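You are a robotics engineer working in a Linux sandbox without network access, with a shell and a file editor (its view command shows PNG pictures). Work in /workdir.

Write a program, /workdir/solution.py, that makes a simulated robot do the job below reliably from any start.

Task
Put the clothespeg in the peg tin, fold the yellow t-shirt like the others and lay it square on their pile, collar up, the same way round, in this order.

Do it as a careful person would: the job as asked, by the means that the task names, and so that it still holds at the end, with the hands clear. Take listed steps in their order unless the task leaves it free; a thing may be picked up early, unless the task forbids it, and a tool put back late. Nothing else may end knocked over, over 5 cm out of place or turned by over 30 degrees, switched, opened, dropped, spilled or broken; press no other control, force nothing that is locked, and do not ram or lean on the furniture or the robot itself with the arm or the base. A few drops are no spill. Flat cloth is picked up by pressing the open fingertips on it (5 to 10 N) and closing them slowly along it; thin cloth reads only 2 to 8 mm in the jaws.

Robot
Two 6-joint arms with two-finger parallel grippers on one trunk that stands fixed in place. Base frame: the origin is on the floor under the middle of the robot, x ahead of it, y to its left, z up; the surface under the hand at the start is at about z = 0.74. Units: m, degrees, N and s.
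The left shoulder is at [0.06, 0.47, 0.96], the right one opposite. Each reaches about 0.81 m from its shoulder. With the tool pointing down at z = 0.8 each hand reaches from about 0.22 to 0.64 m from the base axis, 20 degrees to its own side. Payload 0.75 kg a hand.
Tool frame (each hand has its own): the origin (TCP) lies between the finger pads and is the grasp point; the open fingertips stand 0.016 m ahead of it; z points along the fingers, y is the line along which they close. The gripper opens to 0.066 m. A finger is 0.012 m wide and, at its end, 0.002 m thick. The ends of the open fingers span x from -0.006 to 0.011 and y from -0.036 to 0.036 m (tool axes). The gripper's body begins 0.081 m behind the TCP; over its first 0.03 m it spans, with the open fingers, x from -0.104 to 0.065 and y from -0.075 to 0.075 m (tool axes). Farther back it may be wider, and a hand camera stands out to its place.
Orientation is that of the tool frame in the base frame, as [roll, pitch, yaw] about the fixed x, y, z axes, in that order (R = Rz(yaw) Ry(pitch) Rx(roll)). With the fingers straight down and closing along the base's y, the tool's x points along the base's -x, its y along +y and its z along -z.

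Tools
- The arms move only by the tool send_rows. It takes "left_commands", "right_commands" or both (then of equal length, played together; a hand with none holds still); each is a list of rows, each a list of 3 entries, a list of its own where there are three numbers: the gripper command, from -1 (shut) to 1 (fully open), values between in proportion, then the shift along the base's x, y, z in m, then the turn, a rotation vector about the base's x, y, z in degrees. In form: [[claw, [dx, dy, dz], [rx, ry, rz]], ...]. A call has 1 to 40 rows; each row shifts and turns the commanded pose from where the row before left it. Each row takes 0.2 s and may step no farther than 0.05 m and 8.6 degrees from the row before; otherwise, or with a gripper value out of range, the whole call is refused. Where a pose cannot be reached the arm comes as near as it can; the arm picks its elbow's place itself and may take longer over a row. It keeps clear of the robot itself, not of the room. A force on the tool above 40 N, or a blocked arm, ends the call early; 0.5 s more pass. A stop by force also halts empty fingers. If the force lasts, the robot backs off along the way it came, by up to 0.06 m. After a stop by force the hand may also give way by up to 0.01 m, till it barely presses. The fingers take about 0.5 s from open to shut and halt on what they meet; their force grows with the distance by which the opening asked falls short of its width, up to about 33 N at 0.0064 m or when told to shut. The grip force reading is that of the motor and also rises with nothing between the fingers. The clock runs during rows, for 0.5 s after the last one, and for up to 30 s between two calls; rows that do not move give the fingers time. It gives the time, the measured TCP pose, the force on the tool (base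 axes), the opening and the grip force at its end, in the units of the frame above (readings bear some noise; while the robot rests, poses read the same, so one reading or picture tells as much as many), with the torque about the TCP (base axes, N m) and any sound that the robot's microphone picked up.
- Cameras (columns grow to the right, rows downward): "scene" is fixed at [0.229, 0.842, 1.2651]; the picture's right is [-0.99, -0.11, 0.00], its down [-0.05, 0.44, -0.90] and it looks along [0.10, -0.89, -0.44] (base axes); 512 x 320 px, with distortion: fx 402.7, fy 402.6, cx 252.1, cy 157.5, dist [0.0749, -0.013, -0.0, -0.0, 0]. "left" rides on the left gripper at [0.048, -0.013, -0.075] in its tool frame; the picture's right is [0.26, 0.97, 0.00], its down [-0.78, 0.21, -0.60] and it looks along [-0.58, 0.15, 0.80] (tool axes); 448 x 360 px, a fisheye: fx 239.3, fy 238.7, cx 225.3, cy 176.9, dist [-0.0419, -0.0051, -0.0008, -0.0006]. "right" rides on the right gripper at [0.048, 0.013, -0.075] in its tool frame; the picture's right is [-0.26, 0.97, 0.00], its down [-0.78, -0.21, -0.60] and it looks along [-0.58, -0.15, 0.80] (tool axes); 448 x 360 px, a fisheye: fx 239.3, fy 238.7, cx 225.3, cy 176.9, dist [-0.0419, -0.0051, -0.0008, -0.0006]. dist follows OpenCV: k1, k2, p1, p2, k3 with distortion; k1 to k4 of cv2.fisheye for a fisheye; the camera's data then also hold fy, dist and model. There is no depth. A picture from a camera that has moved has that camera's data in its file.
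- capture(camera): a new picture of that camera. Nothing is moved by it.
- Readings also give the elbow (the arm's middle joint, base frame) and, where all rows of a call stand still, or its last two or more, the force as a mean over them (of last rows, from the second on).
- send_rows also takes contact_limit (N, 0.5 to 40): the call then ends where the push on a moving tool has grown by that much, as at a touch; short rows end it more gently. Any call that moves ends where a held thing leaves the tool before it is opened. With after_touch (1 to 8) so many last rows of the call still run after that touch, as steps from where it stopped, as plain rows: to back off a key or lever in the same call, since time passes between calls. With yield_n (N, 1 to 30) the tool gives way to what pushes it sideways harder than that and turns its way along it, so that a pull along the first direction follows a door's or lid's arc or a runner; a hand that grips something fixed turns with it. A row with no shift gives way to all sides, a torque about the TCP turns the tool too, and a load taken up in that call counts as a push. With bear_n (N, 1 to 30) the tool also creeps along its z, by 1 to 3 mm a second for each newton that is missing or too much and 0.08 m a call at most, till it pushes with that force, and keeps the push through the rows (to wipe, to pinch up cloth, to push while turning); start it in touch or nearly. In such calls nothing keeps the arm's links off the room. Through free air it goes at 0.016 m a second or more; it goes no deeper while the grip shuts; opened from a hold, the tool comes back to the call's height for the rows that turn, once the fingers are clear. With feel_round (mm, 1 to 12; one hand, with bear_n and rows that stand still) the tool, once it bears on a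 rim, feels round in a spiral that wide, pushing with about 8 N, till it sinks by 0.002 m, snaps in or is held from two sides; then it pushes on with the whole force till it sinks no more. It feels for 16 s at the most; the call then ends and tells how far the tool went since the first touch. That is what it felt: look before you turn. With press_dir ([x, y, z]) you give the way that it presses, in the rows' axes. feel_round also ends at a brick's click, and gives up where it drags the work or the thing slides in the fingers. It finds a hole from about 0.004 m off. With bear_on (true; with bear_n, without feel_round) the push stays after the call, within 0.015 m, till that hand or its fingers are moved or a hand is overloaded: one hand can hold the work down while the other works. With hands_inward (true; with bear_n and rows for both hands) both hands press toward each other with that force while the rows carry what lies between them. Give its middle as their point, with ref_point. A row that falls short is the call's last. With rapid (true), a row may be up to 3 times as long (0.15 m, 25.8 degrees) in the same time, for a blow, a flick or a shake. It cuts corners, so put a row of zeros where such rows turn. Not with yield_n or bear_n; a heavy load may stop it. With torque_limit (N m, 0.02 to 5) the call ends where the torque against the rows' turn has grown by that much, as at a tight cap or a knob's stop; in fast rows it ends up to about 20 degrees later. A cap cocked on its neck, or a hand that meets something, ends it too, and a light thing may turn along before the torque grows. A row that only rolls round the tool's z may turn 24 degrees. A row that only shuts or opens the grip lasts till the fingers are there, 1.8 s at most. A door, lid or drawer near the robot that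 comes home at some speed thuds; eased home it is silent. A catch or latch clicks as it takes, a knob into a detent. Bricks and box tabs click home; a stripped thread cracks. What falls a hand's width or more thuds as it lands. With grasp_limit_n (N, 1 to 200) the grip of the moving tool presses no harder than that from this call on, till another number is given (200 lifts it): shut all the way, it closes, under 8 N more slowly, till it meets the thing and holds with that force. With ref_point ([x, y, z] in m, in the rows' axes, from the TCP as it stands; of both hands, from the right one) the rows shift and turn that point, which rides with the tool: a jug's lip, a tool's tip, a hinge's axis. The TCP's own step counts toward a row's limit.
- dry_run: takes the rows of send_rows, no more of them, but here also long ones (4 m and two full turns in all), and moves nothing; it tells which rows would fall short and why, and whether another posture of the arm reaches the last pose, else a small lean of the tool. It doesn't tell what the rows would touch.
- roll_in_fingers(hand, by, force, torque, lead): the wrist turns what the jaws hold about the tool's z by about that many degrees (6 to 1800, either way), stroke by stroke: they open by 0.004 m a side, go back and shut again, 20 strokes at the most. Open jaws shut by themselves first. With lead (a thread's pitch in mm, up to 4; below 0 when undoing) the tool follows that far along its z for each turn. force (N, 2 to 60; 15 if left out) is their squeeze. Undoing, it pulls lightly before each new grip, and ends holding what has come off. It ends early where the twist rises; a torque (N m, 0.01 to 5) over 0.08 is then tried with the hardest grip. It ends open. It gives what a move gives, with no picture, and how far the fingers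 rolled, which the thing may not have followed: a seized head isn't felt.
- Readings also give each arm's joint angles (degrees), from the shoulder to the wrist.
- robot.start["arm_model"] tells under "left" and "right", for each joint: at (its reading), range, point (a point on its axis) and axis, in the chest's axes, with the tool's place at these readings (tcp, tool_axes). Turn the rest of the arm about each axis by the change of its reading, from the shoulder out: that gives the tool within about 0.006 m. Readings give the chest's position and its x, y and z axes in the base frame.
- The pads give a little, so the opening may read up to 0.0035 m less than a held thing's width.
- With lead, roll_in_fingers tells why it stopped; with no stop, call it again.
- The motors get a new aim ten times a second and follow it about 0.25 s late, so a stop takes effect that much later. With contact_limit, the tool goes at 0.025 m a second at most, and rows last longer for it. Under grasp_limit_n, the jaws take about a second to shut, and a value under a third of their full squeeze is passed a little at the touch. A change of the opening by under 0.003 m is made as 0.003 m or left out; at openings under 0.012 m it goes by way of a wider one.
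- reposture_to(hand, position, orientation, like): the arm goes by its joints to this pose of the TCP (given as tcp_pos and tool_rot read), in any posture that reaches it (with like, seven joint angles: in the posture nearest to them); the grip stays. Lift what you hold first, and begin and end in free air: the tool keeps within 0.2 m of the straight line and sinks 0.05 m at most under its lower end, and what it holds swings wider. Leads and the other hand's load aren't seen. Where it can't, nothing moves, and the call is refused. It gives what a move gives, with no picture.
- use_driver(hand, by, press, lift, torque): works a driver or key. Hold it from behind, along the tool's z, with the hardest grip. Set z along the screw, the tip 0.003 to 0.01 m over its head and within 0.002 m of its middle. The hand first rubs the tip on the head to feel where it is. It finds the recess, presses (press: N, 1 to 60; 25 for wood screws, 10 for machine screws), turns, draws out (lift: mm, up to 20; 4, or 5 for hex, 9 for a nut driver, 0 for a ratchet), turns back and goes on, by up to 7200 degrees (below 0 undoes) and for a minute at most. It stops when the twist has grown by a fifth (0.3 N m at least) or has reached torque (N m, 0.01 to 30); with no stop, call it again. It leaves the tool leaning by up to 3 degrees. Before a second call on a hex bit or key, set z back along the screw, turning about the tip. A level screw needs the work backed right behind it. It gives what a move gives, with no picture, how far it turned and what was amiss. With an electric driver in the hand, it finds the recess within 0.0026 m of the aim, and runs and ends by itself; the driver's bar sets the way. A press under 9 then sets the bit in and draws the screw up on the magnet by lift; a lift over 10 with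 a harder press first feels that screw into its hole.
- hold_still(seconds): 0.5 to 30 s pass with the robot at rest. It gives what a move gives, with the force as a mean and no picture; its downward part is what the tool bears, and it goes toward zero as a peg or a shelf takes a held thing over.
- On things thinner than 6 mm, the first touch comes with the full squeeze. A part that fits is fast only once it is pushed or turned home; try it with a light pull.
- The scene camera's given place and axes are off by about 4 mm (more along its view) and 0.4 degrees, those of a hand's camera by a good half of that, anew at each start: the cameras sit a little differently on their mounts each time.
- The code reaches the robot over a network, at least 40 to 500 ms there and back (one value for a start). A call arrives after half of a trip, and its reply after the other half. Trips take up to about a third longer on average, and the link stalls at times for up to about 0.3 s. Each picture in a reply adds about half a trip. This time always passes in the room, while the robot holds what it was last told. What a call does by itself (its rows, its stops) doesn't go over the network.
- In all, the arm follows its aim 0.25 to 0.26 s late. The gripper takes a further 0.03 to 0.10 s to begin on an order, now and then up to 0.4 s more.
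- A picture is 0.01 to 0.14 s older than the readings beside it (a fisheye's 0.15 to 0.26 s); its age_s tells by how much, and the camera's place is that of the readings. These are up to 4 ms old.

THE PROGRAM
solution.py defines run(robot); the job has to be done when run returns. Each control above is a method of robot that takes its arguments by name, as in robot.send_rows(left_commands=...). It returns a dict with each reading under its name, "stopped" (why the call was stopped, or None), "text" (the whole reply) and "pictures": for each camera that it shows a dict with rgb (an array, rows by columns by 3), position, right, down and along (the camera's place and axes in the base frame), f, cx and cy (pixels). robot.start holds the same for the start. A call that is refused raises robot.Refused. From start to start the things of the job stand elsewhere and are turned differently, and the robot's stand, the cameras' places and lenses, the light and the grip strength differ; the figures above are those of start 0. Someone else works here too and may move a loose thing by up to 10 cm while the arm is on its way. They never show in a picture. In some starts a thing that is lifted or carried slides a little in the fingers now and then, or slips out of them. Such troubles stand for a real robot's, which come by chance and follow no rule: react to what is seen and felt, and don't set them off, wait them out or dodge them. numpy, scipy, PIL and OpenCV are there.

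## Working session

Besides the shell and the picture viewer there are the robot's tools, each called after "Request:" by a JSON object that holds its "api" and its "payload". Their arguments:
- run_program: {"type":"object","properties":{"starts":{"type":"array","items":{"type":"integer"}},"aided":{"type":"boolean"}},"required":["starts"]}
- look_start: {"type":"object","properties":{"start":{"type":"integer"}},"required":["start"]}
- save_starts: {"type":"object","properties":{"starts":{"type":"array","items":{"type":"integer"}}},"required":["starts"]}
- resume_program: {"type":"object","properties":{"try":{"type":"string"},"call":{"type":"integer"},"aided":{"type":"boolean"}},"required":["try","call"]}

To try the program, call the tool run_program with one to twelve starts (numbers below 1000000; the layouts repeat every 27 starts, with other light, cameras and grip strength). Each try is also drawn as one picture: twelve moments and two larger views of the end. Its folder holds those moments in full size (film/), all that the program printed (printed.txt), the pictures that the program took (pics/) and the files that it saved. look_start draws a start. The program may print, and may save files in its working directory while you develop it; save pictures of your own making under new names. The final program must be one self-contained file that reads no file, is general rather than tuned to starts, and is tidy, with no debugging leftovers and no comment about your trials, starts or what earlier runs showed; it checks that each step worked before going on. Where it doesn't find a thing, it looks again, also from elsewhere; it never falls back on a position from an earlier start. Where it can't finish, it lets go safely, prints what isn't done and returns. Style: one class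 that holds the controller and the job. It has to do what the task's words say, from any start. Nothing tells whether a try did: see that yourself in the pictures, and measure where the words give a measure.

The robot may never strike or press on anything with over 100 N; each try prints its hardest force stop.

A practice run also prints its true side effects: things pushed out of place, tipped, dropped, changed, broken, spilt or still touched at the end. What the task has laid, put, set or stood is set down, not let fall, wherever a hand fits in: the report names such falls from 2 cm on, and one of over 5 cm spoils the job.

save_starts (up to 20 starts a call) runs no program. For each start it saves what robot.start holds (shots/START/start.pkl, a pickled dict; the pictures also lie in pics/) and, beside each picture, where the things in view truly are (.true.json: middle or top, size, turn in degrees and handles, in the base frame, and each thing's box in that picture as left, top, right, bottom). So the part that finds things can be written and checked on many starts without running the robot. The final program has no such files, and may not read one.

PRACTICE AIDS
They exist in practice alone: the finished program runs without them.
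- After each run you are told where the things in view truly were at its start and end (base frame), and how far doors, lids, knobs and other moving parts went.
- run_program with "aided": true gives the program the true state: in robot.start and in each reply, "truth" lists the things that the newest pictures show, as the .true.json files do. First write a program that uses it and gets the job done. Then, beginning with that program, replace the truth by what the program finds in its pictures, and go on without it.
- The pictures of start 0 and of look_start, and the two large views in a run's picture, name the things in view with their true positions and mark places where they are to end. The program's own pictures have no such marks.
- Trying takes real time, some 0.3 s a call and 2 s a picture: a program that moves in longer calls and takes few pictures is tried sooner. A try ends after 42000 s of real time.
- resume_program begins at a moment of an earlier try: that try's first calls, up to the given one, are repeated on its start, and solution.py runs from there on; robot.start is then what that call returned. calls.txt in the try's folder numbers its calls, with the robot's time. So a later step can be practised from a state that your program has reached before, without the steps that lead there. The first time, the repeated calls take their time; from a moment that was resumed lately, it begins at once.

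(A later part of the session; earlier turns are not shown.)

```bash
cd /workdir/dev; ls; wc -l part*.py job.py; cat mk.sh
```

```text
__pycache__
both.py
core.py
dev.py
devjob.py
e1.py
e2.py
e3.py
e4.py
e5.py
ed.py
exp.py
exp2.py
exp3.py
fake.py
final.py
halves.py
job.py
lib.py
lies.py
mk.sh
montage.py
offs.py
orth.py
out
part1.py
part2.py
part2_v1.py
part3.py
part3_v1.py
pinchlog.py
pushfit.py
pushlog.py
q.py
reg.py
sagfit.py
scenes.py
see.py
sheet.py
show.sh
stages.py
steps.py
stiff.py
t.py
t_cal.py
t_cal2.py
t_col.py
t_diag.py
t_flaw.py
t_lie.py
t_plan.py
t_push.py
t_sh.py
t_stock.py
taper.py
tiplog.py
v2.py
v3.py
view.py
   423 part1.py
   196 part2.py
   169 part2_v1.py
   827 part3.py
   726 part3_v1.py
  1446 job.py
  3787 total
#!/bin/bash
cd /workdir/dev; cat part1.py part2.py $(ls part3.py 2>/dev/null) > job.py
```

```bash
cd /workdir/dev; sed -n 1,420p part3.py
```

```text
# ---------------------------------------------------------------- the job

class Folder:
    """Drives both arms through the job. A step that goes wrong raises RuntimeError and is made good by its caller."""

    def __init__(self, robot):
        self.robot, self.state = robot, robot.start
        self.error = {"left": np.zeros(12), "right": np.zeros(12), "scene": np.zeros(6)}
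        self.mount, self.command, self.aim, self.yaw, self.adrift = {}, {}, {}, {}, set()
        self.things, self.homes, self.table, self.edge = {}, {}, None, None
        self.turns, self.overhang = None, None
        self.openings, self.layings, self.crosswise = 0, 0, False
        for hand in SIDE:
            p, R = forward(hand, self.joints(hand))
            pic = picture(robot.start["pictures"][hand])
            self.mount[hand] = (R.T @ (pic.position - p), R.T @ pic.R)
            self.aim[hand] = SimpleNamespace(grip=OPEN)
            self.resync(hand)

    @staticmethod
    def expect(condition, trouble):
        if not condition:
            raise RuntimeError(trouble)

    # ------------------------------------------------------------ moving

    def joints(self, hand):
        return np.radians(np.delete(self.state[hand + "_joint angles"], 2))

    def pose(self, hand):
        """Where the tool truly is."""
        return forward(hand, self.joints(hand) + self.error[hand][:6])

    def tip(self, hand):
        p, R = self.pose(hand)
        return p + R[:, 2] * FINGERTIP

    def width(self, hand):
        return self.state[hand + "_gripper_width"]

    def holds(self, hand):
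        return self.aim[hand].grip == SHUT and self.width(hand) > 0.0008

    def resync(self, hand):
        """Take the measured pose for the commanded one, till the hand is free to regain that exactly."""
        p, R = forward(hand, self.joints(hand))
        self.command[hand] = (p + [0, 0, SAG / 2], R)
        self.aim[hand].p, self.aim[hand].R = self.pose(hand)
        self.adrift.add(hand)

    def leg_rows(self, hands, leg):
        """Rows for one straight leg, spaced evenly within the limits of a row."""
        shares, step, paths, grips = np.linspace(0, 1, 13), leg.get("step", 0.047), {}, {}
        for hand in hands:
            aim, goal = self.aim[hand], leg.get(hand, {})
            p, R, grip = np.asarray(goal.get("p", aim.p), float), goal.get("R", aim.R), goal.get("grip", aim.grip)
            roll = [inverse(hand, *within_reach(hand, *pose))[5] for pose in ((aim.p, aim.R), (p, R))]
            spin = -SIDE[hand] * (roll[1] - roll[0]) if abs(roll[1] - roll[0]) > 1.5 else 0
            turn = Rotation.from_matrix(R @ about(2, -spin) @ aim.R.T).as_rotvec()
            paths[hand] = (aim.p, p - aim.p, aim.R, turn, spin)
            grips[hand] = (aim.grip if leg.get("gently") else grip, grip)
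            aim.p, aim.R, aim.grip = p, R, grip

        def commanded(hand, share):
            p, shift, R, turn, spin = paths[hand]
            R = Rotation.from_rotvec(turn * share).as_matrix() @ R @ about(2, spin * share)
            return forward(hand, inverse(hand, *within_reach(hand, p + shift * share, R)) - self.error[hand][:6])

        def steps(hand, shares):
            poses = [self.command[hand]] + [commanded(hand, share) for share in shares[1:]]
            turns = Rotation.from_matrix([b[1] @ a[1].T for a, b in zip(poses, poses[1:])]).as_rotvec(degrees=True)
            return np.diff([p for p, _ in poses], axis=0), turns, poses[-1]

        loads = [np.maximum(length(shifts) / step, length(turns) / 8.2)
                 for shifts, turns, _ in (steps(hand, shares) for hand in hands)]
        effort = np.r_[0, np.cumsum(np.max(loads, 0) + 1e-6)]
        count = max(leg.get("rows", 1), int(np.ceil(effort[-1] - 0.01)))
        moves = {hand: steps(hand, np.interp(np.linspace(0, effort[-1], count + 1), effort, shares)) for hand in hands}
        rows = {hand: [] for hand in hands}
        for i in range(count):
            parts = 1 + int(max(max(length(shifts[i]) / (step + 0.0029), length(turns[i]) / 8.55)
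                                for shifts, turns, _ in moves.values()))
            for hand, (shifts, turns, self.command[hand]) in moves.items():
                grip = np.interp(i + 1, [0, count], grips[hand])
                rows[hand] += [[float(grip), (shifts[i] / parts).tolist(), (turns[i] / parts).tolist()]] * parts
        return rows

    def move(self, *legs):
        """Play legs of the form {hand: {p, R, grip}, step, rows, gently}."""
        hands = [hand for hand in SIDE if any(hand in leg for leg in legs)]
        parts = [self.leg_rows(hands, leg) for leg in legs]
        rows = {hand: [row for part in parts for row in part[hand]] for hand in hands}
        replies, shortfall = "", 0
        for first in range(0, len(rows[hands[0]]), 40):
            self.state = self.robot.send_rows(**{hand + "_commands": rows[hand][first:first + 40] for hand in hands})
            replies += self.state["text"]
            if self.state["stopped"]:
                break
        for hand in hands:
            if self.state["stopped"] or hand + " hand out of reach" in replies:
                shortfall = max(shortfall, length(self.aim[hand].p - self.pose(hand)[0]))
                self.resync(hand)
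        self.expect(not self.state["stopped"], self.state["stopped"])
        self.expect(shortfall < 0.035, "a pose is out of reach")

    def raised(self, hands, by, **more):
        return {hand: dict(p=self.aim[hand].p + [0, 0, by], **more) for hand in hands}

    @staticmethod
    def parked(*hands):
        return {hand: dict(p=[0.34, 0.42 * SIDE[hand], 1.04], R=tool(-25 * SIDE[hand]), grip=OPEN) for hand in hands}

    def let_go(self, hands, opening=0.035):
        self.attempt(self.move, {hand: dict(grip=jaws(opening)) for hand in hands}, self.raised(hands, 0.08))

    def regain(self, hand):
        """Park an empty hand by its joints, which fixes its commanded pose; that lies higher by the arm's sag."""
        aim, pose = self.aim[hand], self.parked(hand)[hand]
        self.attempt(self.move, {hand: dict(p=at(aim.p, max(aim.p[2], 0.95)), grip=OPEN)})
        q = inverse(hand, pose["p"], pose["R"]) - self.error[hand][:6]
        p, R = forward(hand, q)
        self.state = self.robot.reposture_to(
            hand=hand, position=(p + [0, 0, SAG]).tolist(), like=np.insert(np.degrees(q), 2, 0).tolist(),
            orientation=Rotation.from_matrix(R).as_euler("xyz", True).tolist())
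        if self.state["stopped"]:
            self.resync(hand)
        else:
            self.command[hand], aim.p, aim.R = (p, R), np.array(pose["p"]), pose["R"]
            self.adrift.remove(hand)

    def stance(self, tips, yaws, give=(20, 25, 5), **more):
        return stance(tips, yaws, self.things.values(), give, **more)

    def pinch(self, spots, yaws, opening, tries=2):
        """Press the open fingertips on the cloth, close them along it and lift it a little."""
        plan = self.stance({hand: at(spot, TABLE) for hand, spot in spots.items()}, yaws)
        self.expect(plan.fault < 0.006, "the cloth is out of reach")
        self.yaw.update({hand: yaws[hand] + twist for hand, twist in zip(spots, plan.turns[::3])})
        self.turns, empty = None, list(spots)

        def above(height, **more):
            return {hand: dict(plan.poses[hand], p=goal + [0, 0, height], **more) for hand, goal in goals.items()}

        for deeper in 0.003 * np.arange(tries):
            goals = {hand: plan.poses[hand]["p"] for hand in empty}
            self.move(above(0.11, grip=jaws(opening)), above(0.045))
            for hand, goal in goals.items():
                miss = np.clip(self.pose(hand)[0] - goal - [0, 0, 0.045], -0.015, 0.015)
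                press = 0.004 + deeper + 0.018 * hinge(radius(hand, goal) - 0.42)
                goals[hand] = goal - miss - at(0.003 * toward(heading(hand, goal)), press)
            self.move(above(0.008), above(0.003), dict(above(0, grip=SHUT), rows=3, gently=True))
            self.move(above(0.045))
            empty = [hand for hand in spots if not self.holds(hand)]
            if not empty:
                return
        raise RuntimeError("a pinch came up empty")

    def carry(self, *way, turn=0, step=0.047):
        """Take what both hands hold through pairs of fingertip places, turning the hands on the way."""
        legs = []
        for tips in way:
            self.yaw = {hand: self.yaw[hand] + turn / len(way) for hand in SIDE}
            yaws = {hand: heading(hand, tips[hand]) + np.clip(self.yaw[hand] - heading(hand, tips[hand]), -150, 150)
                    for hand in SIDE}
            plan = self.stance({hand: tips[hand] for hand in SIDE}, yaws, (25, 25, 20), seed=self.turns)
            legs.append(dict(plan.poses, step=step))
            self.turns = plan.turns
        self.move(*legs)
        self.expect(all(map(self.holds, SIDE)), "the shirt slipped")

    def lower(self, *way):
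        """Carry down a way, and make up on its last leg for the hands' sag."""
        self.carry(*way[:-1], step=0.035)
        sag = {hand: np.clip(way[-2][hand] - self.tip(hand), -0.015, 0.015) * [0, 0, 1] for hand in SIDE}
        self.carry({hand: way[-1][hand] + sag[hand] for hand in SIDE})

    def hoist(self, goal):
        """Lift what both hands hold and swing it round to a pair of places, never wider than it was picked up."""
        start = {hand: self.tip(hand) + [0, 0, 0.07] for hand in SIDE}
        (first, first_line), (last, last_line) = (((t["left"] + t["right"]) / 2, t["left"] - t["right"])
                                                  for t in (start, goal))
        turn, way = wrap(bearing(last_line) - bearing(first_line)), [start]
        for share in np.linspace(0, 1, 2 + int(abs(turn) / 25))[1:]:
            span = length(first_line[:2]) + share * (length(last_line[:2]) - length(first_line[:2]))
            line = at(span * toward(bearing(first_line) + share * turn), share * last_line[2])
            way.append({hand: first + share * (last - first) + SIDE[hand] * line / 2 for hand in SIDE})
        self.carry(*way, turn=turn)

    def tauten(self, tips, most):
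        """Draw the hands apart from these places till the cloth holds them back; give the span to keep."""
        middle, line = (tips["left"] + tips["right"]) / 2, tips["left"] - tips["right"]
        span = length(line)
        while True:
            reached = length(self.tip("left") - self.tip("right"))
            if span - reached > 0.016 or span > most:
                return reached + 0.013
            span += 0.022
            self.carry({hand: middle + SIDE[hand] * unit(line) * span / 2 for hand in SIDE})

    # ------------------------------------------------------------ seeing

    def place_camera(self, pic, error=None):
        """Set a picture's true viewpoint from its read one and the camera's errors."""
        e = self.error[pic.name] if error is None else error
        slip = Rotation.from_rotvec(e[-3:]).as_matrix()
        if pic.name == "scene":
            pic.position, pic.R = pic.read[0] + e[:3], pic.read[1] @ slip
        else:
            p, R = forward(pic.name, pic.read + e[:6])
            offset, axes = self.mount[pic.name]
            pic.position, pic.R = p + R @ (offset + e[6:9]), R @ axes @ slip
        return pic

    def adopt(self, name, data):
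        pic = picture(data)
        pic.name, pic.read = name, (pic.position, pic.R)
        if name != "scene":
            offset, axes = self.mount[name]
            R = pic.R @ axes.T
            pic.read = inverse(name, pic.position - R @ offset, R)
        return self.place_camera(pic)

    def shoot(self, name):
        return self.adopt(name, self.robot.capture(camera=name)["pictures"][name])

    def view(self, poses, *idle):
        """Pictures by empty hands from these poses, once they have come to rest; an idle hand is parked."""
        for hand in sorted(self.adrift.intersection([*poses, *idle])):
            self.attempt(self.regain, hand)
        self.move({**{hand: dict(pose, grip=OPEN) for hand, pose in poses.items()}, **self.parked(*idle)}, {})
        return [self.shoot(hand) for hand in poses]

    def tour(self, stops, middle=0):
        """Pictures by both hands from mirrored stops (place, yaw, lean), and one of the scene."""
        pics = []
        for (x, y, z), yaw, lean in stops:
            pics += self.view({hand: dict(p=[x, middle + y * k, z], R=tool(yaw * k, lean)) for hand, k in SIDE.items()})
        return pics + [self.shoot("scene")]

    def look_round(self, shift=0):
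        return self.tour([((0.36, 0.2 + shift, 1.08), -20, -15), ((0.46, 0.3 + shift, 1.02), -110, 10),
                          ((0.5, 0.36 + shift, 1.1), 10, 10), ((0.42, 0.18 + shift, 1.0), 50, -20),
                          ((0.33, 0.25 + shift, 1.12), -45, 10)])

    def look_down(self):
        return self.tour([((0.37, 0.17, 1.105), -25, 0), ((0.5, 0.19, 1.08), -30, 10)], MIDDLE - 0.03)

    def look_at(self, hand, xy, *idle):
        pics = []
        for swing, back in ((-15, 0.05), (15, 0.11)):
            yaw, back = heading(hand, xy) + swing, max(back, radius(hand, xy) + back - 0.56)
            pics += self.view({hand: dict(p=at(xy[:2] - toward(yaw) * back, 1.06), R=tool(yaw))}, *idle)
        return pics

    def calibrate(self, pics):
        """Find the joints' and cameras' errors that make all pictures agree on the table's mottling."""
        arm = np.r_[np.radians([1.5, 0.7, 0.7, 4, 1.5, 3]), [0.0025] * 3, np.radians([0.2] * 3)]
        spread = np.r_[arm, arm, [0.005] * 3, np.radians([0.4] * 3)]
        parts = {"left": slice(0, 12), "right": slice(12, 24), "scene": slice(24, 30)}
        scaled = np.zeros(30)

        def gaps(x):
            for pic in pics:
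                self.place_camera(pic, (x * spread)[parts[pic.name]])
            origins = np.array([pic.position for pic in pics])[owners]
            lines = np.einsum("nkij,nkj->nki", np.array([pic.R for pic in pics])[owners], sights)
            points = origins + lines * (TABLE - origins[..., 2:]) / lines[..., 2:]
            return (points[:, 0] - points[:, 1])[:, :2]

        for search, tolerances in ((24, (0.03, 0.01, 0.004)), (8, (0.004,)), (4, (0.003,))):
            grains, owners, sights = [table_grain(pic) for pic in pics], [], []
            for i, j in combinations(range(len(pics)), 2):
                for pair in match_grain(grains[j], grains[i], search):
                    owners.append((j, i))
                    sights.append([(at(xy, TABLE) - pics[k].position) @ pics[k].R for xy, k in zip(pair, (j, i))])
            if len(owners) < 30:
                return False
            owners, sights = np.array(owners), np.array(sights)
            for tolerance in np.repeat(tolerances, 2):
                weight = 1 / np.hypot(tolerance, length(gaps(scaled)))[:, None] / np.sqrt(1 + len(owners) / 200)
                scaled = least_squares(lambda x: np.r_[(gaps(x) * weight).ravel(), x], scaled, max_nfev=4).x
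            agreeing = np.median(length(gaps(scaled))) < 0.008
        if agreeing:
            self.error = {name: (scaled * spread)[part] for name, part in parts.items()}
            for hand, aim in self.aim.items():
                aim.p, aim.R = forward(hand, inverse(hand, *self.command[hand]) + self.error[hand][:6])
        return agreeing

    def shirt_in(self, pics, z=TABLE + 0.006, around=None):
        """The shirt's silhouette, with the apple printed on it."""
        yellow, red = (survey(pics, colour, z) * (self.table > -0.07) * (MAP_X < 0.84) for colour in ("yellow", "red"))
        return largest(yellow + red * hull_of(largest(yellow > 0.5, around)) > 0.5, around)

    def tray_in(self, pics, middle, angles):
        """The tray's frame, from all sides but its left one, which may overhang the table."""
        filled = (survey(pics, "pale", RIM - 0.003) > 0.5) & (self.table > 0.005)
        rim = dense(TRAY)
        frame, share = fit_outline(hull_of(largest(filled, middle)), rim[rim[:, 1] < 0.08], middle, angles)
        return frame if share > 0.5 and length(frame[:2] - middle) < 0.14 else None

    def tin_in(self, pics):
        return find_thing(hull_of(largest((survey(pics, "red", RIM) > 0.5) & (MAP_X < 0.83) & (MAP_Y < 0))), TIN)

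    def pile_in(self, pics, near=None, angles=range(0, 360, 45)):
        """The pile's frame; once the shirt hides the pile, it is told from the shirt's known overhang."""
        cloth = (survey(pics, "green", PILE_TOP - 0.005) > 0.5) & (self.table > -0.04)
        if self.overhang is None:
            return find_thing(cloth, FOLDED, angles)
        shirt = self.shirt_in(pics, PILE_TOP + 0.015, near)
        frame = find_thing(largest(cloth | shirt, near), FOLDED * 1.05, angles)
        if frame is not None and shirt.any():
            frame[:2] = placed(extent(shirt, frame).mean(0) - self.overhang, frame)
        return frame

    def peg_in(self, pics):
        """The peg's place and yaw and the level that it lies on: the table, the pile or the tin."""
        tin, pile, beyond, finds = self.things["tin"], self.things["pile"], self.table < 0.008, []
        on_table = (self.table > 0.02) & (MAP_X < 0.82) & (MAP_Y < 0.5) & (distance_to(tin, at(MAP, TABLE)) > 0.01)
        on_pile = distance_to(pile, at(MAP, TABLE)) == 0
        in_tin = (abs(local(MAP, tin.frame)) < tin.half - 0.012).all(-1)
        for colour, level, likely in (("table", TABLE, 1.35 * on_table), ("green", PILE_TOP, on_pile),
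                                      ("red", TABLE + 0.012, in_tin)):
            ground = sum(survey(pics, name, level + 0.01) for name in {colour, "table"})
            score, peg = find_peg(survey(pics, "pale", level + 0.01) * ~beyond, np.maximum(ground, beyond), likely)
            finds.append((score, np.r_[peg, level]))
        score, peg = max(finds, key=lambda find: find[0])
        return peg if score > 0.5 else None

    def take_stock(self):
        """Calibrate the arms, and find the table, the tin, the pile and the tray."""
        pics = [self.adopt(name, data) for name, data in self.robot.start["pictures"].items()]
        for shift in (0, 0.05, -0.02):
            pics = [self.place_camera(pic) for pic in pics[-11:] + self.look_round(shift)]
            if not self.calibrate(pics):
                continue
            self.table = depth_in(hull_of(largest(survey(pics, "table", TABLE) > 0.6)))
            self.edge, heap = MAP_X[(self.table > 0) & (abs(MAP_Y) < 0.2)].min(initial=1), self.shirt_in(pics, RIM)
            tray = self.tray_in(pics, MAP[heap].mean(0), range(-60, 90, 30)) if heap.any() else None
            found = {"tin": (self.tin_in(pics), TIN, RIM + 0.005), "pile": (self.pile_in(pics), FOLDED, PILE_TOP),
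                     "tray": (tray, TRAY, RIM)}
            if all(frame is not None for frame, _, _ in found.values()):
                self.things = {name: block(*thing) for name, thing in found.items()}
                return pics
        raise RuntimeError("the tin, the pile and the tray with the shirt were not all found")

    # ------------------------------------------------------------ the peg

    def grasp_peg(self, hand, peg, lean):
        """Hover over the peg, follow it if it has moved, and take it by its middle."""
        for _ in range(4):
            yaw = easy_yaw(hand, peg, peg[2])
            p, R = within_reach(hand, at(peg, peg[3] + 0.018), tool(yaw, lean))
            hover = p - R[:, 2] * 0.13 - at(toward(yaw), 0) * 0.03
            seen = self.peg_in(self.view({hand: dict(p=hover, R=R)}, OTHER[hand]))
            self.expect(seen is not None and radius(hand, seen) < 0.72, "the peg is no longer where it was")
            shift, turn, peg = length(seen[:2] - peg[:2]), abs(wrap(seen[2] - peg[2], 180)), seen
            if shift < 0.015 and turn < 15:
                break
        p = at(peg, peg[3] + 0.018)
        self.move({hand: dict(p=p + [0, 0, 0.04], grip=jaws(0.04))})
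        self.move({hand: dict(p=p - np.clip(self.pose(hand)[0] - p, -0.012, 0.012) * [1, 1, 0]), "step": 0.025},
                  {hand: dict(grip=SHUT), "rows": 2})
        self.expect(0.008 < self.width(hand) < 0.024, "the grasp missed the peg")

    def deliver_peg(self, hand, p, R):
        """Carry the peg to a place and set it down."""
        clear = max(0.845, self.aim[hand].p[2] + 0.04)
        self.move({hand: dict(p=at(self.aim[hand].p, clear))}, {hand: dict(p=at(p, clear + 0.02), R=R)},
                  {hand: dict(p=p + [0, 0, 0.065])})
        self.expect(self.width(hand) > 0.008, "the peg slipped")
        self.move({hand: dict(p=p - np.clip(self.pose(hand)[0] - p, -0.015, 0.015) * [1, 1, 0]), "step": 0.025})
        self.expect(self.width(hand) > 0.008, "the peg slipped")
        self.let_go([hand], 0.03)

    def stow_peg(self, pics):
        """The right hand serves the tin; the left one first brings over a peg that lies too far off for it."""
        tin = self.things["tin"]
        for attempt in range(10):
            try:
                close = self.look_at("right", tin.frame)
                frame, peg = self.tin_in(close), self.peg_in(pics + close)
                tin.frame = tin.frame if frame is None else frame
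                self.expect(peg is not None, "the peg is not in sight")
                ends = local(placed([[0.055, 0], [-0.055, 0]], peg[:3]), tin.frame)
                if (abs(ends) < tin.half - 0.002).all():
                    return
                if radius("right", peg) > 0.61 and radius("left", peg) < radius("right", peg):
                    self.grasp_peg("left", peg, 0)
                    self.deliver_peg("left", np.array([max(0.38, self.edge + 0.09), -0.03, TABLE + 0.019]), tool(-20))
                    pics = self.look_down()
                else:
                    p = at(tin.frame, TABLE + 0.024)
                    R = within_reach("right", p, tool(easy_yaw("right", p, tin.frame[2])))[1]
                    self.grasp_peg("right", peg, np.clip(np.degrees(np.arcsin(-R[2, 0])), -25, 25))
                    self.deliver_peg("right", p + at(R[:2, 2] * 0.006, 0.006 * abs(R[2, 1])), R)
                    pics = []
            except RuntimeError as trouble:
                print("Peg:", trouble)
                self.let_go(SIDE, 0.04)
                pics = self.look_round(0.02 * (attempt % 3))
        raise RuntimeError("the peg could not be brought into the tin")

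    # ------------------------------------------------------------ the tray and the pile

    def shift_tray(self, goal):
        """Slide the tray by its right rim."""
        tray = self.things["tray"]
        for _ in range(5):
            pics = self.look_at("left", tray.frame, "right")
            frame = self.tray_in(pics, tray.frame[:2], tray.frame[2] + np.array([-15, 15]))
            tray.frame = tray.frame if frame is None else frame
            if length(tray.frame[:2] - goal[:2]) < 0.02 and abs(wrap(tray.frame[2] - goal[2])) < 10:
                return
            rim = min((tray.half - 0.003) * [[1, 0], [-1, 0], [0, 1], [0, -1]], key=lambda p: placed(p, tray.frame)[1])
            start, end = placed(rim, tray.frame), placed(rim, goal)
            yaw = easy_yaw("left", start, tray.frame[2] + bearing(rim) + 90)
            try:
                self.move({"left": dict(p=at(start, 0.88), R=tool(yaw), grip=jaws(0.04))})
```

```bash
cd /workdir/dev; sed -n 420,830p part3.py
```

```text
                self.move({"left": dict(p=at(start, 0.88), R=tool(yaw), grip=jaws(0.04))})
                self.move({"left": dict(p=at(start, RIM - 0.006))}, {"left": dict(grip=SHUT), "rows": 2})
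                self.expect(self.holds("left"), "the grasp missed the rim")
                self.move({"left": dict(p=at(end, RIM - 0.003), R=tool(yaw + wrap(goal[2] - tray.frame[2])))})
            except RuntimeError as trouble:
                print("Tray:", trouble)
            if self.holds("left"):
                tray.frame = np.r_[self.tip("left")[:2] - (end - goal[:2]), goal[2]]
            self.let_go(["left"], 0.04)
        raise RuntimeError("the tray could not be moved")

    def find_pile(self, near):
        """Find the pile anew, somewhere between its last frame and this one."""
        pile, pics = self.things["pile"], []
        turn = near[2] - pile.frame[2]
        angles = pile.frame[2] + turn / 2 + (abs(turn) / 2 + 20) * np.linspace(-1, 1, 5)
        for place in (near[:2], (near + pile.frame)[:2] / 2 + [0.03, -0.06], pile.frame[:2] + [-0.03, 0.06]):
            pics += self.look_at("right", place, "left")
            frame = self.pile_in(pics, place, angles)
            if frame is not None:
                pile.frame = frame
                return pics
        pile.frame = near
        raise RuntimeError("the pile is not in sight")

    def push(self, hand, path, room):
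        """Push along (x, y, way) with both fingertips just over the table, leaning to touch only the bottom shirt."""
        flip = easy_yaw(hand, path.mean(0), path[:, 2].mean()) - path[:, 2].mean()
        lean = (PUSH_LEAN if self.overhang is None else LOADED_LEAN) * np.cos(np.radians(flip))
        trim, floor = np.zeros(3), 0.006

        def spot(step, height=SKIM, back=0):
            return at(step[:2] - back * toward(step[2]), TABLE + height)

        def pose(step, *offsets):
            tips, yaws = {hand: spot(step, *offsets) + trim}, {hand: step[2] + flip}
            return stance(tips, yaws, [self.things["tin"]], (3, 20, 4), lean).poses

        for back in RUN_UP + np.array([0, 0.02, 0.04]):
            fingers = placed([[-back, 0.033], [-back, -0.033]], path[0])
            self.expect(back == RUN_UP or lookup(room, fingers).min() > 0.022, "there is no room beside the pile")
            trim[:] = 0
            self.move({hand: dict(pose(path[0], 0.12, back + 0.01)[hand], grip=OPEN), **self.parked(OTHER[hand])},
                      pose(path[0], 0.06, back + 0.01), pose(path[0], 0.02, back))
            trim[:] = np.clip(spot(path[0], 0.02, back) - self.tip(hand), -0.014, 0.014)
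            if self.tip(hand)[2] < TABLE + 0.037:
                self.move(pose(path[0], SKIM, back))
            if self.tip(hand)[2] < TABLE + 0.015:
                break
        self.expect(self.tip(hand)[2] < TABLE + 0.015, "the fingers do not get down beside the pile")
        trim[2] += 0.004
        for step in [path[0], *path[:0:-4][::-1]]:
            self.move(dict(pose(step), step=0.025))
            miss, height = spot(step) - self.tip(hand), self.tip(hand)[2] - TABLE
            floor, lag = np.clip(height, 0.001, floor), length(miss[:2])
            if height - floor > (0.006 if lag > 0.02 else 0.011):
                break
            trim[:2] = np.clip(trim[:2] + 0.5 * miss[:2], -0.014, 0.014)
            trim[2] += 0.8 * miss[2] if miss[2] < 0 else 0.4 * miss[2] + np.clip((lag - 0.008) / 2, 0, 0.002)
        else:
            self.move(dict(pose(step), rows=2))
        self.move(pose(step, 0.022, 0.035), pose(step, 0.13, 0.05))

    def move_pile(self, error, shirt=None):
        """Push the pile, looking after each push, till error(frame) is under 1."""
        pile, guide, shunned = self.things["pile"], None, None
        for pushes in range(30):
            if error(pile.frame) < np.interp(pushes, [2, 6], [1, 1.35]):
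                return
            taken = np.any([distance_to(self.things[name], at(MAP, TABLE)) == 0 for name in ("tin", "tray")], 0)
            guide = guide or push_guide(error, depth_in(~taken if shirt is None else ~(taken | shirt)), self.table)
            push = best_push(pile.frame, guide, shunned)
            if push.toil > 35:
                break
            shunned = None if self.attempt(self.push, push.hand, push.path, guide.room) else push.face
            if shunned is not None or push.hand == "left":
                self.let_go([push.hand], 0.066)
            self.find_pile(push.frame)
        self.expect(error(pile.frame) < 1.7, "the pile could not be pushed into place")

    def return_pile(self, shirt=None):
        home = self.homes["pile"]
        self.move_pile(lambda f: np.hypot(length(f[..., :2] - home[:2]) / 0.023, wrap(f[..., 2] - home[2]) / 14), shirt)

    # ------------------------------------------------------------ opening the shirt out

    def lift_heap(self, hand, pics):
        """Take hold of the shirt by its top, where it lies on the tray or on the pile."""
        spot = MAP[self.shirt_in(pics, RIM + 0.02)].mean(0)
        floor = PILE_TOP if distance_to(self.things["pile"], at(spot, TABLE)) < 0.01 else TABLE + 0.004
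        self.move({hand: dict(p=at(spot, 0.92), R=tool(heading(hand, spot)), grip=OPEN), **self.parked(OTHER[hand])})
        for z in np.linspace(0.825, floor + 0.012, 4):
            self.move({hand: dict(p=at(spot, z), grip=OPEN)}, {hand: dict(grip=SHUT), "rows": 2})
            if self.width(hand) > 0.002:
                return
            self.move({hand: dict(grip=OPEN), "rows": 2})
        raise RuntimeError("the shirt could not be taken hold of")

    def take_end(self, mask):
        """Pinch the shirt where it stands out farthest, by turns across and along its longest span."""
        middle, corners = MAP[mask].mean(0), convex(border(mask))
        first, last = max(combinations(corners, 2), key=lambda ends: length(ends[1] - ends[0]))
        self.openings += 1
        across = abs(local(corners, [*first, bearing(last - first)])[:, 1])
        for corner in corners[np.argsort(-across if self.openings % 2 else -length(corners - middle))]:
            spot = corner + 0.018 * unit(middle - corner)
            hand = "right" if radius("right", spot) < 0.66 else min(SIDE, key=lambda hand: radius(hand, spot))
            yaw = easy_yaw(hand, spot, bearing(middle - corner))
            if self.can_pinch(hand, spot) and self.stance({hand: at(spot, TABLE)}, {hand: yaw}).fault < 0.003:
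                self.move(self.parked(OTHER[hand]))
                self.pinch({hand: spot}, {hand: yaw}, 0.055)
                return hand
        raise RuntimeError("no end of the shirt can be reached")

    def can_pinch(self, hand, spot):
        return (radius(hand, spot) < 0.715 and lookup(self.table, spot[None])[0] > 0.015
                and all(distance_to(box, at(spot, TABLE)) > 0.03 for box in self.things.values()))

    def trail(self, hand, drop, lift=0.12):
        """Let the shirt hang from one hand, then lay most of it down with its lowest end toward the other hand."""
        k, other = SIDE[hand], OTHER[hand]
        x, y, R = max(0.41, self.edge + 0.11), 0.06 - 0.06 * k, tool(-70 * k)
        self.move({**self.raised([hand], lift), other: dict(grip=OPEN)},
                  {hand: dict(p=[x, y + 0.02 * k, TABLE + drop + 0.06], R=R), **self.parked(other)})
        self.expect(self.holds(hand), "the shirt slipped")
        self.move({hand: dict(p=[x, y, TABLE + drop])},
                  {hand: dict(p=[x + 0.05, y + (drop - 0.16) * k, TABLE + 0.16])})
        self.expect(self.holds(hand), "the shirt slipped")
        self.yaw[hand] = -70 * k

    def open_out(self, hand, by_end):
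        """Pass the shirt on by its lowest end till the hands hold it far apart, then spread it."""
        for passes in range(4):
            self.trail(hand, *((0.47,) if by_end else (0.39, 0.36)))
            other, held = OTHER[hand], self.tip(hand)
            mask = self.shirt_in(self.look_at(other, np.array([held[0] - 0.03, 0.07])))
            cloth = mask & ((held[1] - MAP_Y) * SIDE[hand] > 0.05)
            self.expect(cloth.sum() > 100, "the shirt's end is not in sight")
            spot, inward = grip_at(cloth, max(MAP[cloth], key=lambda point: length(point - held[:2])))
            self.pinch({other: spot}, {other: easy_yaw(other, spot, inward)}, 0.055)
            span = length(spot - held[:2]) + 0.55 * (held[2] - TABLE)
            if by_end and (span > 0.39 or passes > 1):
                break
            hand, by_end = other, True
        self.spread(span - 0.005)

    def spread(self, span):
        """Stretch the shirt between the hands and lay it down, its hanging side first."""
        def line(x, z, y=MIDDLE):
            return {hand: np.array([x, y + SIDE[hand] * span / 2, z]) for hand in SIDE}

        def crowding(place):
            ends = np.array(list(line(place[0], TABLE, place[1]).values()))
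            room = min(distance_to(box, ends).min() for box in self.things.values())
            lack = hinge(0.05 - room) + hinge(self.edge + 0.28 - place[0])
            return length(place - np.array([0.605, 0.02])) + 4 * lack

        self.hoist(line(0.42, 1.08))
        span = self.tauten(line(0.42, 1.08), 0.52)
        x, y = min(product(np.arange(-0.06, 0.07, 0.02) + 0.605, np.arange(0.02, 0.13, 0.02)), key=crowding)
        self.carry(line(x - 0.285, 1.03, y + 0.01), line(x, TABLE + 0.03, y))
        self.let_go(SIDE, 0.045)

    def handiest_hold(self, pairs, line):
        """The handiest way to pinch one of these pairs of spots and then turn the hands' line to a bearing, if any."""
        choices = []
        for pair, order in product(pairs, (1, -1)):
            spots = dict(zip(SIDE, pair[::order]))
            present = bearing(spots["left"] - spots["right"])
            turn = wrap(line - present)
            if abs(wrap(present - 90)) > 115 or not all(self.can_pinch(hand, spots[hand]) for hand in SIDE):
                continue
            yaws = {hand: easy_yaw(hand, spots[hand], present + 0.6 * turn) - 0.6 * turn for hand in SIDE}
            plan = self.stance({hand: at(spots[hand], TABLE) for hand in SIDE}, yaws)
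            if plan.fault < 0.003:
                choices.append(SimpleNamespace(cost=plan.effort + abs(turn) / 60, spots=spots, yaws=yaws, order=order,
                                               span=length(spots["left"] - spots["right"]) + 0.005))
        return min(choices, key=lambda hold: hold.cost, default=None)

    def lay_flat(self, hold):
        """Let the shirt hang by its shoulders and lay it down, collar first; on a narrow table the hem turns under."""
        def pair(x, y, height):
            return {hand: np.array([x, y + SIDE[hand] * hold.span / 2, TABLE + height]) for hand in SIDE}

        slack = hinge(self.edge - 0.295)
        self.pinch(hold.spots, hold.yaws, 0.036)
        self.hoist(pair(0.52, 0.06, 0.44))
        self.carry(pair(0.705 - slack, 0.01, 0.41), pair(0.705, 0.01, 0.41 - slack))
        self.carry(pair(0.66, 0.02, 0.335 - slack), pair(0.5 + slack / 2, 0.04, 0.16 - slack / 2),
                   pair(0.345 + slack, 0.05, 0.022))
        self.let_go(SIDE, 0.03)

    # ------------------------------------------------------------ folding

    def halve(self, hold, angle, shorter):
        """Let the shirt hang by its shoulders and lay it down, out and back, with the collar half on the hem half."""
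        def pair(along, height):
            middle = [max(0.45, self.edge + 0.15), MIDDLE - 0.012] + (along - 0.088) * toward(angle)
            return {hand: at(middle + [SIDE[hand] * hold.span / 2, 0], TABLE + height) for hand in SIDE}

        self.pinch(hold.spots, hold.yaws, 0.036)
        self.hoist(pair(0.17, 0.43))
        self.carry(pair(0.215, 0.402))
        self.lower(pair(0.135, 0.352), pair(0.01 - shorter, 0.238 - shorter), pair(-0.009 - shorter, 0.22 - shorter))
        self.carry(pair(0.1 - 1.5 * shorter, 0.145 - shorter / 2), pair(0.197 - 2 * shorter, 0.024), step=0.035)
        self.let_go(SIDE, 0.03)

    def read_halved(self, angle):
        pics = self.look_down()
        mask = self.shirt_in(pics, TABLE + 0.01)
        apple = mask & (survey(pics, "red", TABLE + 0.012) > 0.5)
        self.expect(area(apple) > 0.7 * APPLE_AREA, "the halved shirt does not show its front")
        frame, fold = fit_halved(mask, MAP[apple].mean(0), angle)
        self.expect(abs(SHIRT_LENGTH - fold - 0.218) < 0.025, "the half fold is out of true")
        return SimpleNamespace(frame=frame, fold=fold, mask=mask, top="left" if angle > 0 else "right")

    def fetch_pile(self, halved):
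        """Bring the pile beside the halved shirt and roughly in line with it, where both hands reach across it."""
        lead = 0.07 if halved.top == "left" else -0.085

        def awkward(frames):
            reach = np.maximum(*(radius("left", placed([lead, side], frames)) for side in (0.09, -0.09)))
            askew = abs(wrap(frames[..., 2] - halved.frame[2] - 20))
            return hinge(reach - 0.675) / 0.028 + hinge(askew - 20) / 7 + hinge(0.4 - frames[..., 0]) / 0.02

        self.move_pile(awkward, halved.mask)

    def take_halved(self, angle):
        """Pinch all layers of the halved shirt on its near fold line; give where, along the shirt from its middle."""
        for inset in (0.058, 0.072, 0.086):
            halved = self.read_halved(angle)
            along = {hand: SHIRT_LENGTH - inset if hand == halved.top else halved.fold + 0.025 for hand in SIDE}
            spots = {hand: placed([along[hand], SIDE[halved.top] * SIDE_FOLD], halved.frame) for hand in SIDE}
            yaws = dict.fromkeys(SIDE, wrap(halved.frame[2] + 90, 180) - 90)
            if self.attempt(self.pinch, spots, yaws, 0.06, 1) and self.width(halved.top) > 0.0034:
                self.hoist({hand: at(spots[hand] + [0.04, 0.003 * SIDE[hand]], PILE_TOP + 0.35) for hand in SIDE})
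                return {hand: along[hand] - (halved.fold + SHIRT_LENGTH) / 2 for hand in SIDE}
            self.let_go(SIDE, 0.06)
        raise RuntimeError("the halved shirt's layers could not all be pinched")

    def drape(self, along, far):
        """Lay the hanging halved shirt on the pile, out and back, so that both of its sides turn under."""
        def line(ahead, height):
            return {hand: at(placed([along[hand] - 0.005 * far * SIDE[hand], far * ahead], self.things["pile"].frame),
                             PILE_TOP + height) for hand in SIDE}

        self.hoist(line(-0.066, 0.355))
        self.lower(line(-0.056, 0.315), line(0.074, 0.186), line(0.094, 0.164))
        self.carry(line(0.009, 0.112), line(-0.059, 0.026), step=0.035)
        self.let_go(SIDE, 0.03)

    def pat(self):
        """Press down the fold at the end opposite the collar, which tends to stand up."""
        pile = self.things["pile"].frame
        R = tool(easy_yaw("right", pile, pile[2]))
        for spot in placed([[-0.09, 0.055], [-0.09, -0.055]], pile):
            above = {"right": dict(p=at(spot, 0.9), R=R, grip=jaws(0.035))}
            self.move({**above, **self.parked("left")}, {"right": dict(p=at(spot, PILE_TOP + 0.024)), "step": 0.03},
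                      {"rows": 2}, above)

    def flaws(self, pics):
        """What keeps the shirt from lying neatly on the pile."""
        pile = self.things["pile"].frame
        mask = self.shirt_in(pics, PILE_TOP + 0.015, pile[:2])
        apple = mask & (survey(pics, "red", PILE_TOP + 0.028) > 0.5)
        if area(apple) < 0.7 * APPLE_AREA:
            return ["its front does not show"]
        edges, (along, across) = extent(mask, pile), local(MAP[apple].mean(0), pile)
        bare = (survey(pics, "green", PILE_TOP) > 0.5) & (length(MAP - pile[:2]) < 0.25)
        size, self.overhang = edges[1] - edges[0], edges.mean(0)
        faults = {"its edges are off the pile's": abs(edges - np.outer([-0.5, 0.5], PILE_SIZE)).max() > 0.022,
                  "it leaves the pile bare": area(bare) > 0.004,
                  "its size is off": abs(size - PILE_SIZE).max() > 0.024,
                  "it is not square": area(mask) < 0.83 * size.prod(),
                  "its collar is turned under": edges[1, 0] - along < 0.122,
                  "its collar is off the middle": abs(across - edges[:, 1].mean()) > 0.02}
        return [name for name, fault in faults.items() if fault]

    def verify(self, pics):
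        flaws = self.flaws(pics)
        self.expect(not flaws, "the shirt is not neat: " + ", ".join(flaws))

    def finish(self, angle):
        """Take the halved shirt onto the pile, and the pile back to its place."""
        pile = self.things["pile"]
        self.fetch_pile(self.read_halved(angle))
        self.drape(self.take_halved(angle), -np.sign(angle))
        self.overhang = np.zeros(2)
        self.attempt(self.pat)
        self.verify(self.look_at("right", pile.frame, "left"))
        self.return_pile()
        self.verify(self.find_pile(pile.frame))

    def take_off(self, middle):
        """Take the shirt off the tray or the pile; open it out at once if the pile is in its place."""
        hand = "left" if radius("left", middle) < max(0.69, radius("right", middle)) else "right"
        self.lift_heap(hand, self.look_at(hand, middle))
        if self.pile_at_rest():
            self.open_out(hand, False)
        else:
            self.lay_aside(hand)

    def pile_at_rest(self):
        return self.overhang is None and length(self.things["pile"].frame[:2] - self.homes["pile"][:2]) < 0.04

    def find_bare_pile(self):
        self.overhang = None
        self.find_pile(self.things["pile"].frame)

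    def advance(self):
        """Look at the shirt and take it one step on; tell whether it then lies neatly on the pile."""
        pics = self.look_down()
        if area(self.shirt_in(pics)) < 0.01:
            pics = self.look_round()
        mask, top = self.shirt_in(pics), self.shirt_in(pics, RIM)
        self.expect(area(mask) > 0.01 and top.any(), "the shirt is not in sight")
        middle = at(MAP[top].mean(0), TABLE)
        if any(distance_to(self.things[name], middle) < 0.02 for name in ("tray", "pile")):
            self.take_off(middle)
            return False
        if not self.pile_at_rest():
            self.find_bare_pile()
            self.return_pile(mask)
        apple = mask & (survey(pics, "red", TABLE + 0.006) > 0.5)
        lie = read_lie(mask, apple)
        shoulders = lie.overlap > 0.75 and find_shoulders(lie, apple)
        ready = shoulders and self.layings > 0 and lies_open(mask, shoulders)
        hold = shoulders and self.layings < (5 if ready else 3) and self.handiest_hold(
            [shoulders.spots], 0 if ready else 90)
        crosswise = not hold and not self.crosswise and lie.overlap > 0.75 and self.handiest_hold(diagonals(lie), 90)
        self.layings, self.crosswise = self.layings + 1 if hold else 0, bool(crosswise)
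        if hold and ready:
            face_up = area(apple) > 0.5 * APPLE_AREA
            angle = hold.order * (-90 if face_up else 90)
            self.halve(hold, angle, 0.006 if face_up else 0.014)
            self.layings = 0
            self.finish(angle)
            return True
        if hold:
            self.lay_flat(hold)
        elif crosswise:
            self.pinch(crosswise.spots, crosswise.yaws, 0.055)
            self.spread(0.42)
        else:
            self.open_out(self.take_end(mask), True)
        return False

    def lay_aside(self, hand):
        """Lower the shirt from one hand onto the free middle of the table."""
        x, k = max(0.44, self.edge + 0.14), SIDE[hand]
        self.move({**self.raised([hand], 0.2), OTHER[hand]: dict(grip=OPEN)},
                  {hand: dict(p=[x, 0.12 - 0.03 * k, TABLE + 0.44], R=tool(-70 * k)), **self.parked(OTHER[hand])},
                  {hand: dict(p=[x, 0.13 + 0.05 * k, TABLE + 0.06])})
        self.let_go([hand], 0.055)

    def set_down(self):
        """After a mishap, put the shirt back on the table and empty the hands."""
        holders = [hand for hand in SIDE if self.holds(hand) and self.tip(hand)[2] > TABLE + 0.06]
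        if holders:
            self.let_go([OTHER[holders[0]]], 0.055)
            self.attempt(self.lay_aside, holders[0])
        self.let_go(SIDE, 0.055)

    def fold_shirt(self):
        for _ in range(30):
            try:
                if self.advance():
                    return
            except RuntimeError as trouble:
                print("Shirt:", trouble)
                self.set_down()
        raise RuntimeError("the shirt is not folded neatly on the pile")

    # ------------------------------------------------------------ the whole job

    def attempt(self, step, *arguments):
        try:
            step(*arguments)
            return True
        except (RuntimeError, self.robot.Refused) as trouble:
            print("Trouble:", trouble)
            return False

    def make_room(self):
        """Note where the pile and the tray stand, and slide the tray to the table's left end."""
        self.find_bare_pile()
        self.homes = {name: self.things[name].frame.copy() for name in ("pile", "tray")}
        x, _, angle = self.homes["tray"]
        end = MAP_Y[(self.table > 0) & (abs(MAP_X - x) < 0.05)].max()
        self.shift_tray(np.array([x, end - 0.095, 90 * np.round(angle / 90)]))

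    def do_job(self):
        steps = {"the peg is not in the tin": lambda: self.stow_peg(self.take_stock()),
                 "the tray was not moved aside": self.make_room,
                 "the shirt is not folded neatly on the pile": self.fold_shirt}
        undone = list(steps)
        while undone and self.attempt(steps[undone[0]]):
            undone.pop(0)
        if self.homes and not self.attempt(self.return_pile):
            undone.append("the pile is not back in its place")
        if self.homes and not self.attempt(self.shift_tray, self.homes["tray"]):
            undone.append("the tray is not back in its place")
        self.attempt(self.move, self.raised(SIDE, 0.03, grip=OPEN), self.parked(*SIDE))
        print("Not done: " + "; ".join(undone) if undone else "Done.")


def run(robot):
    Folder(robot).do_job()
```

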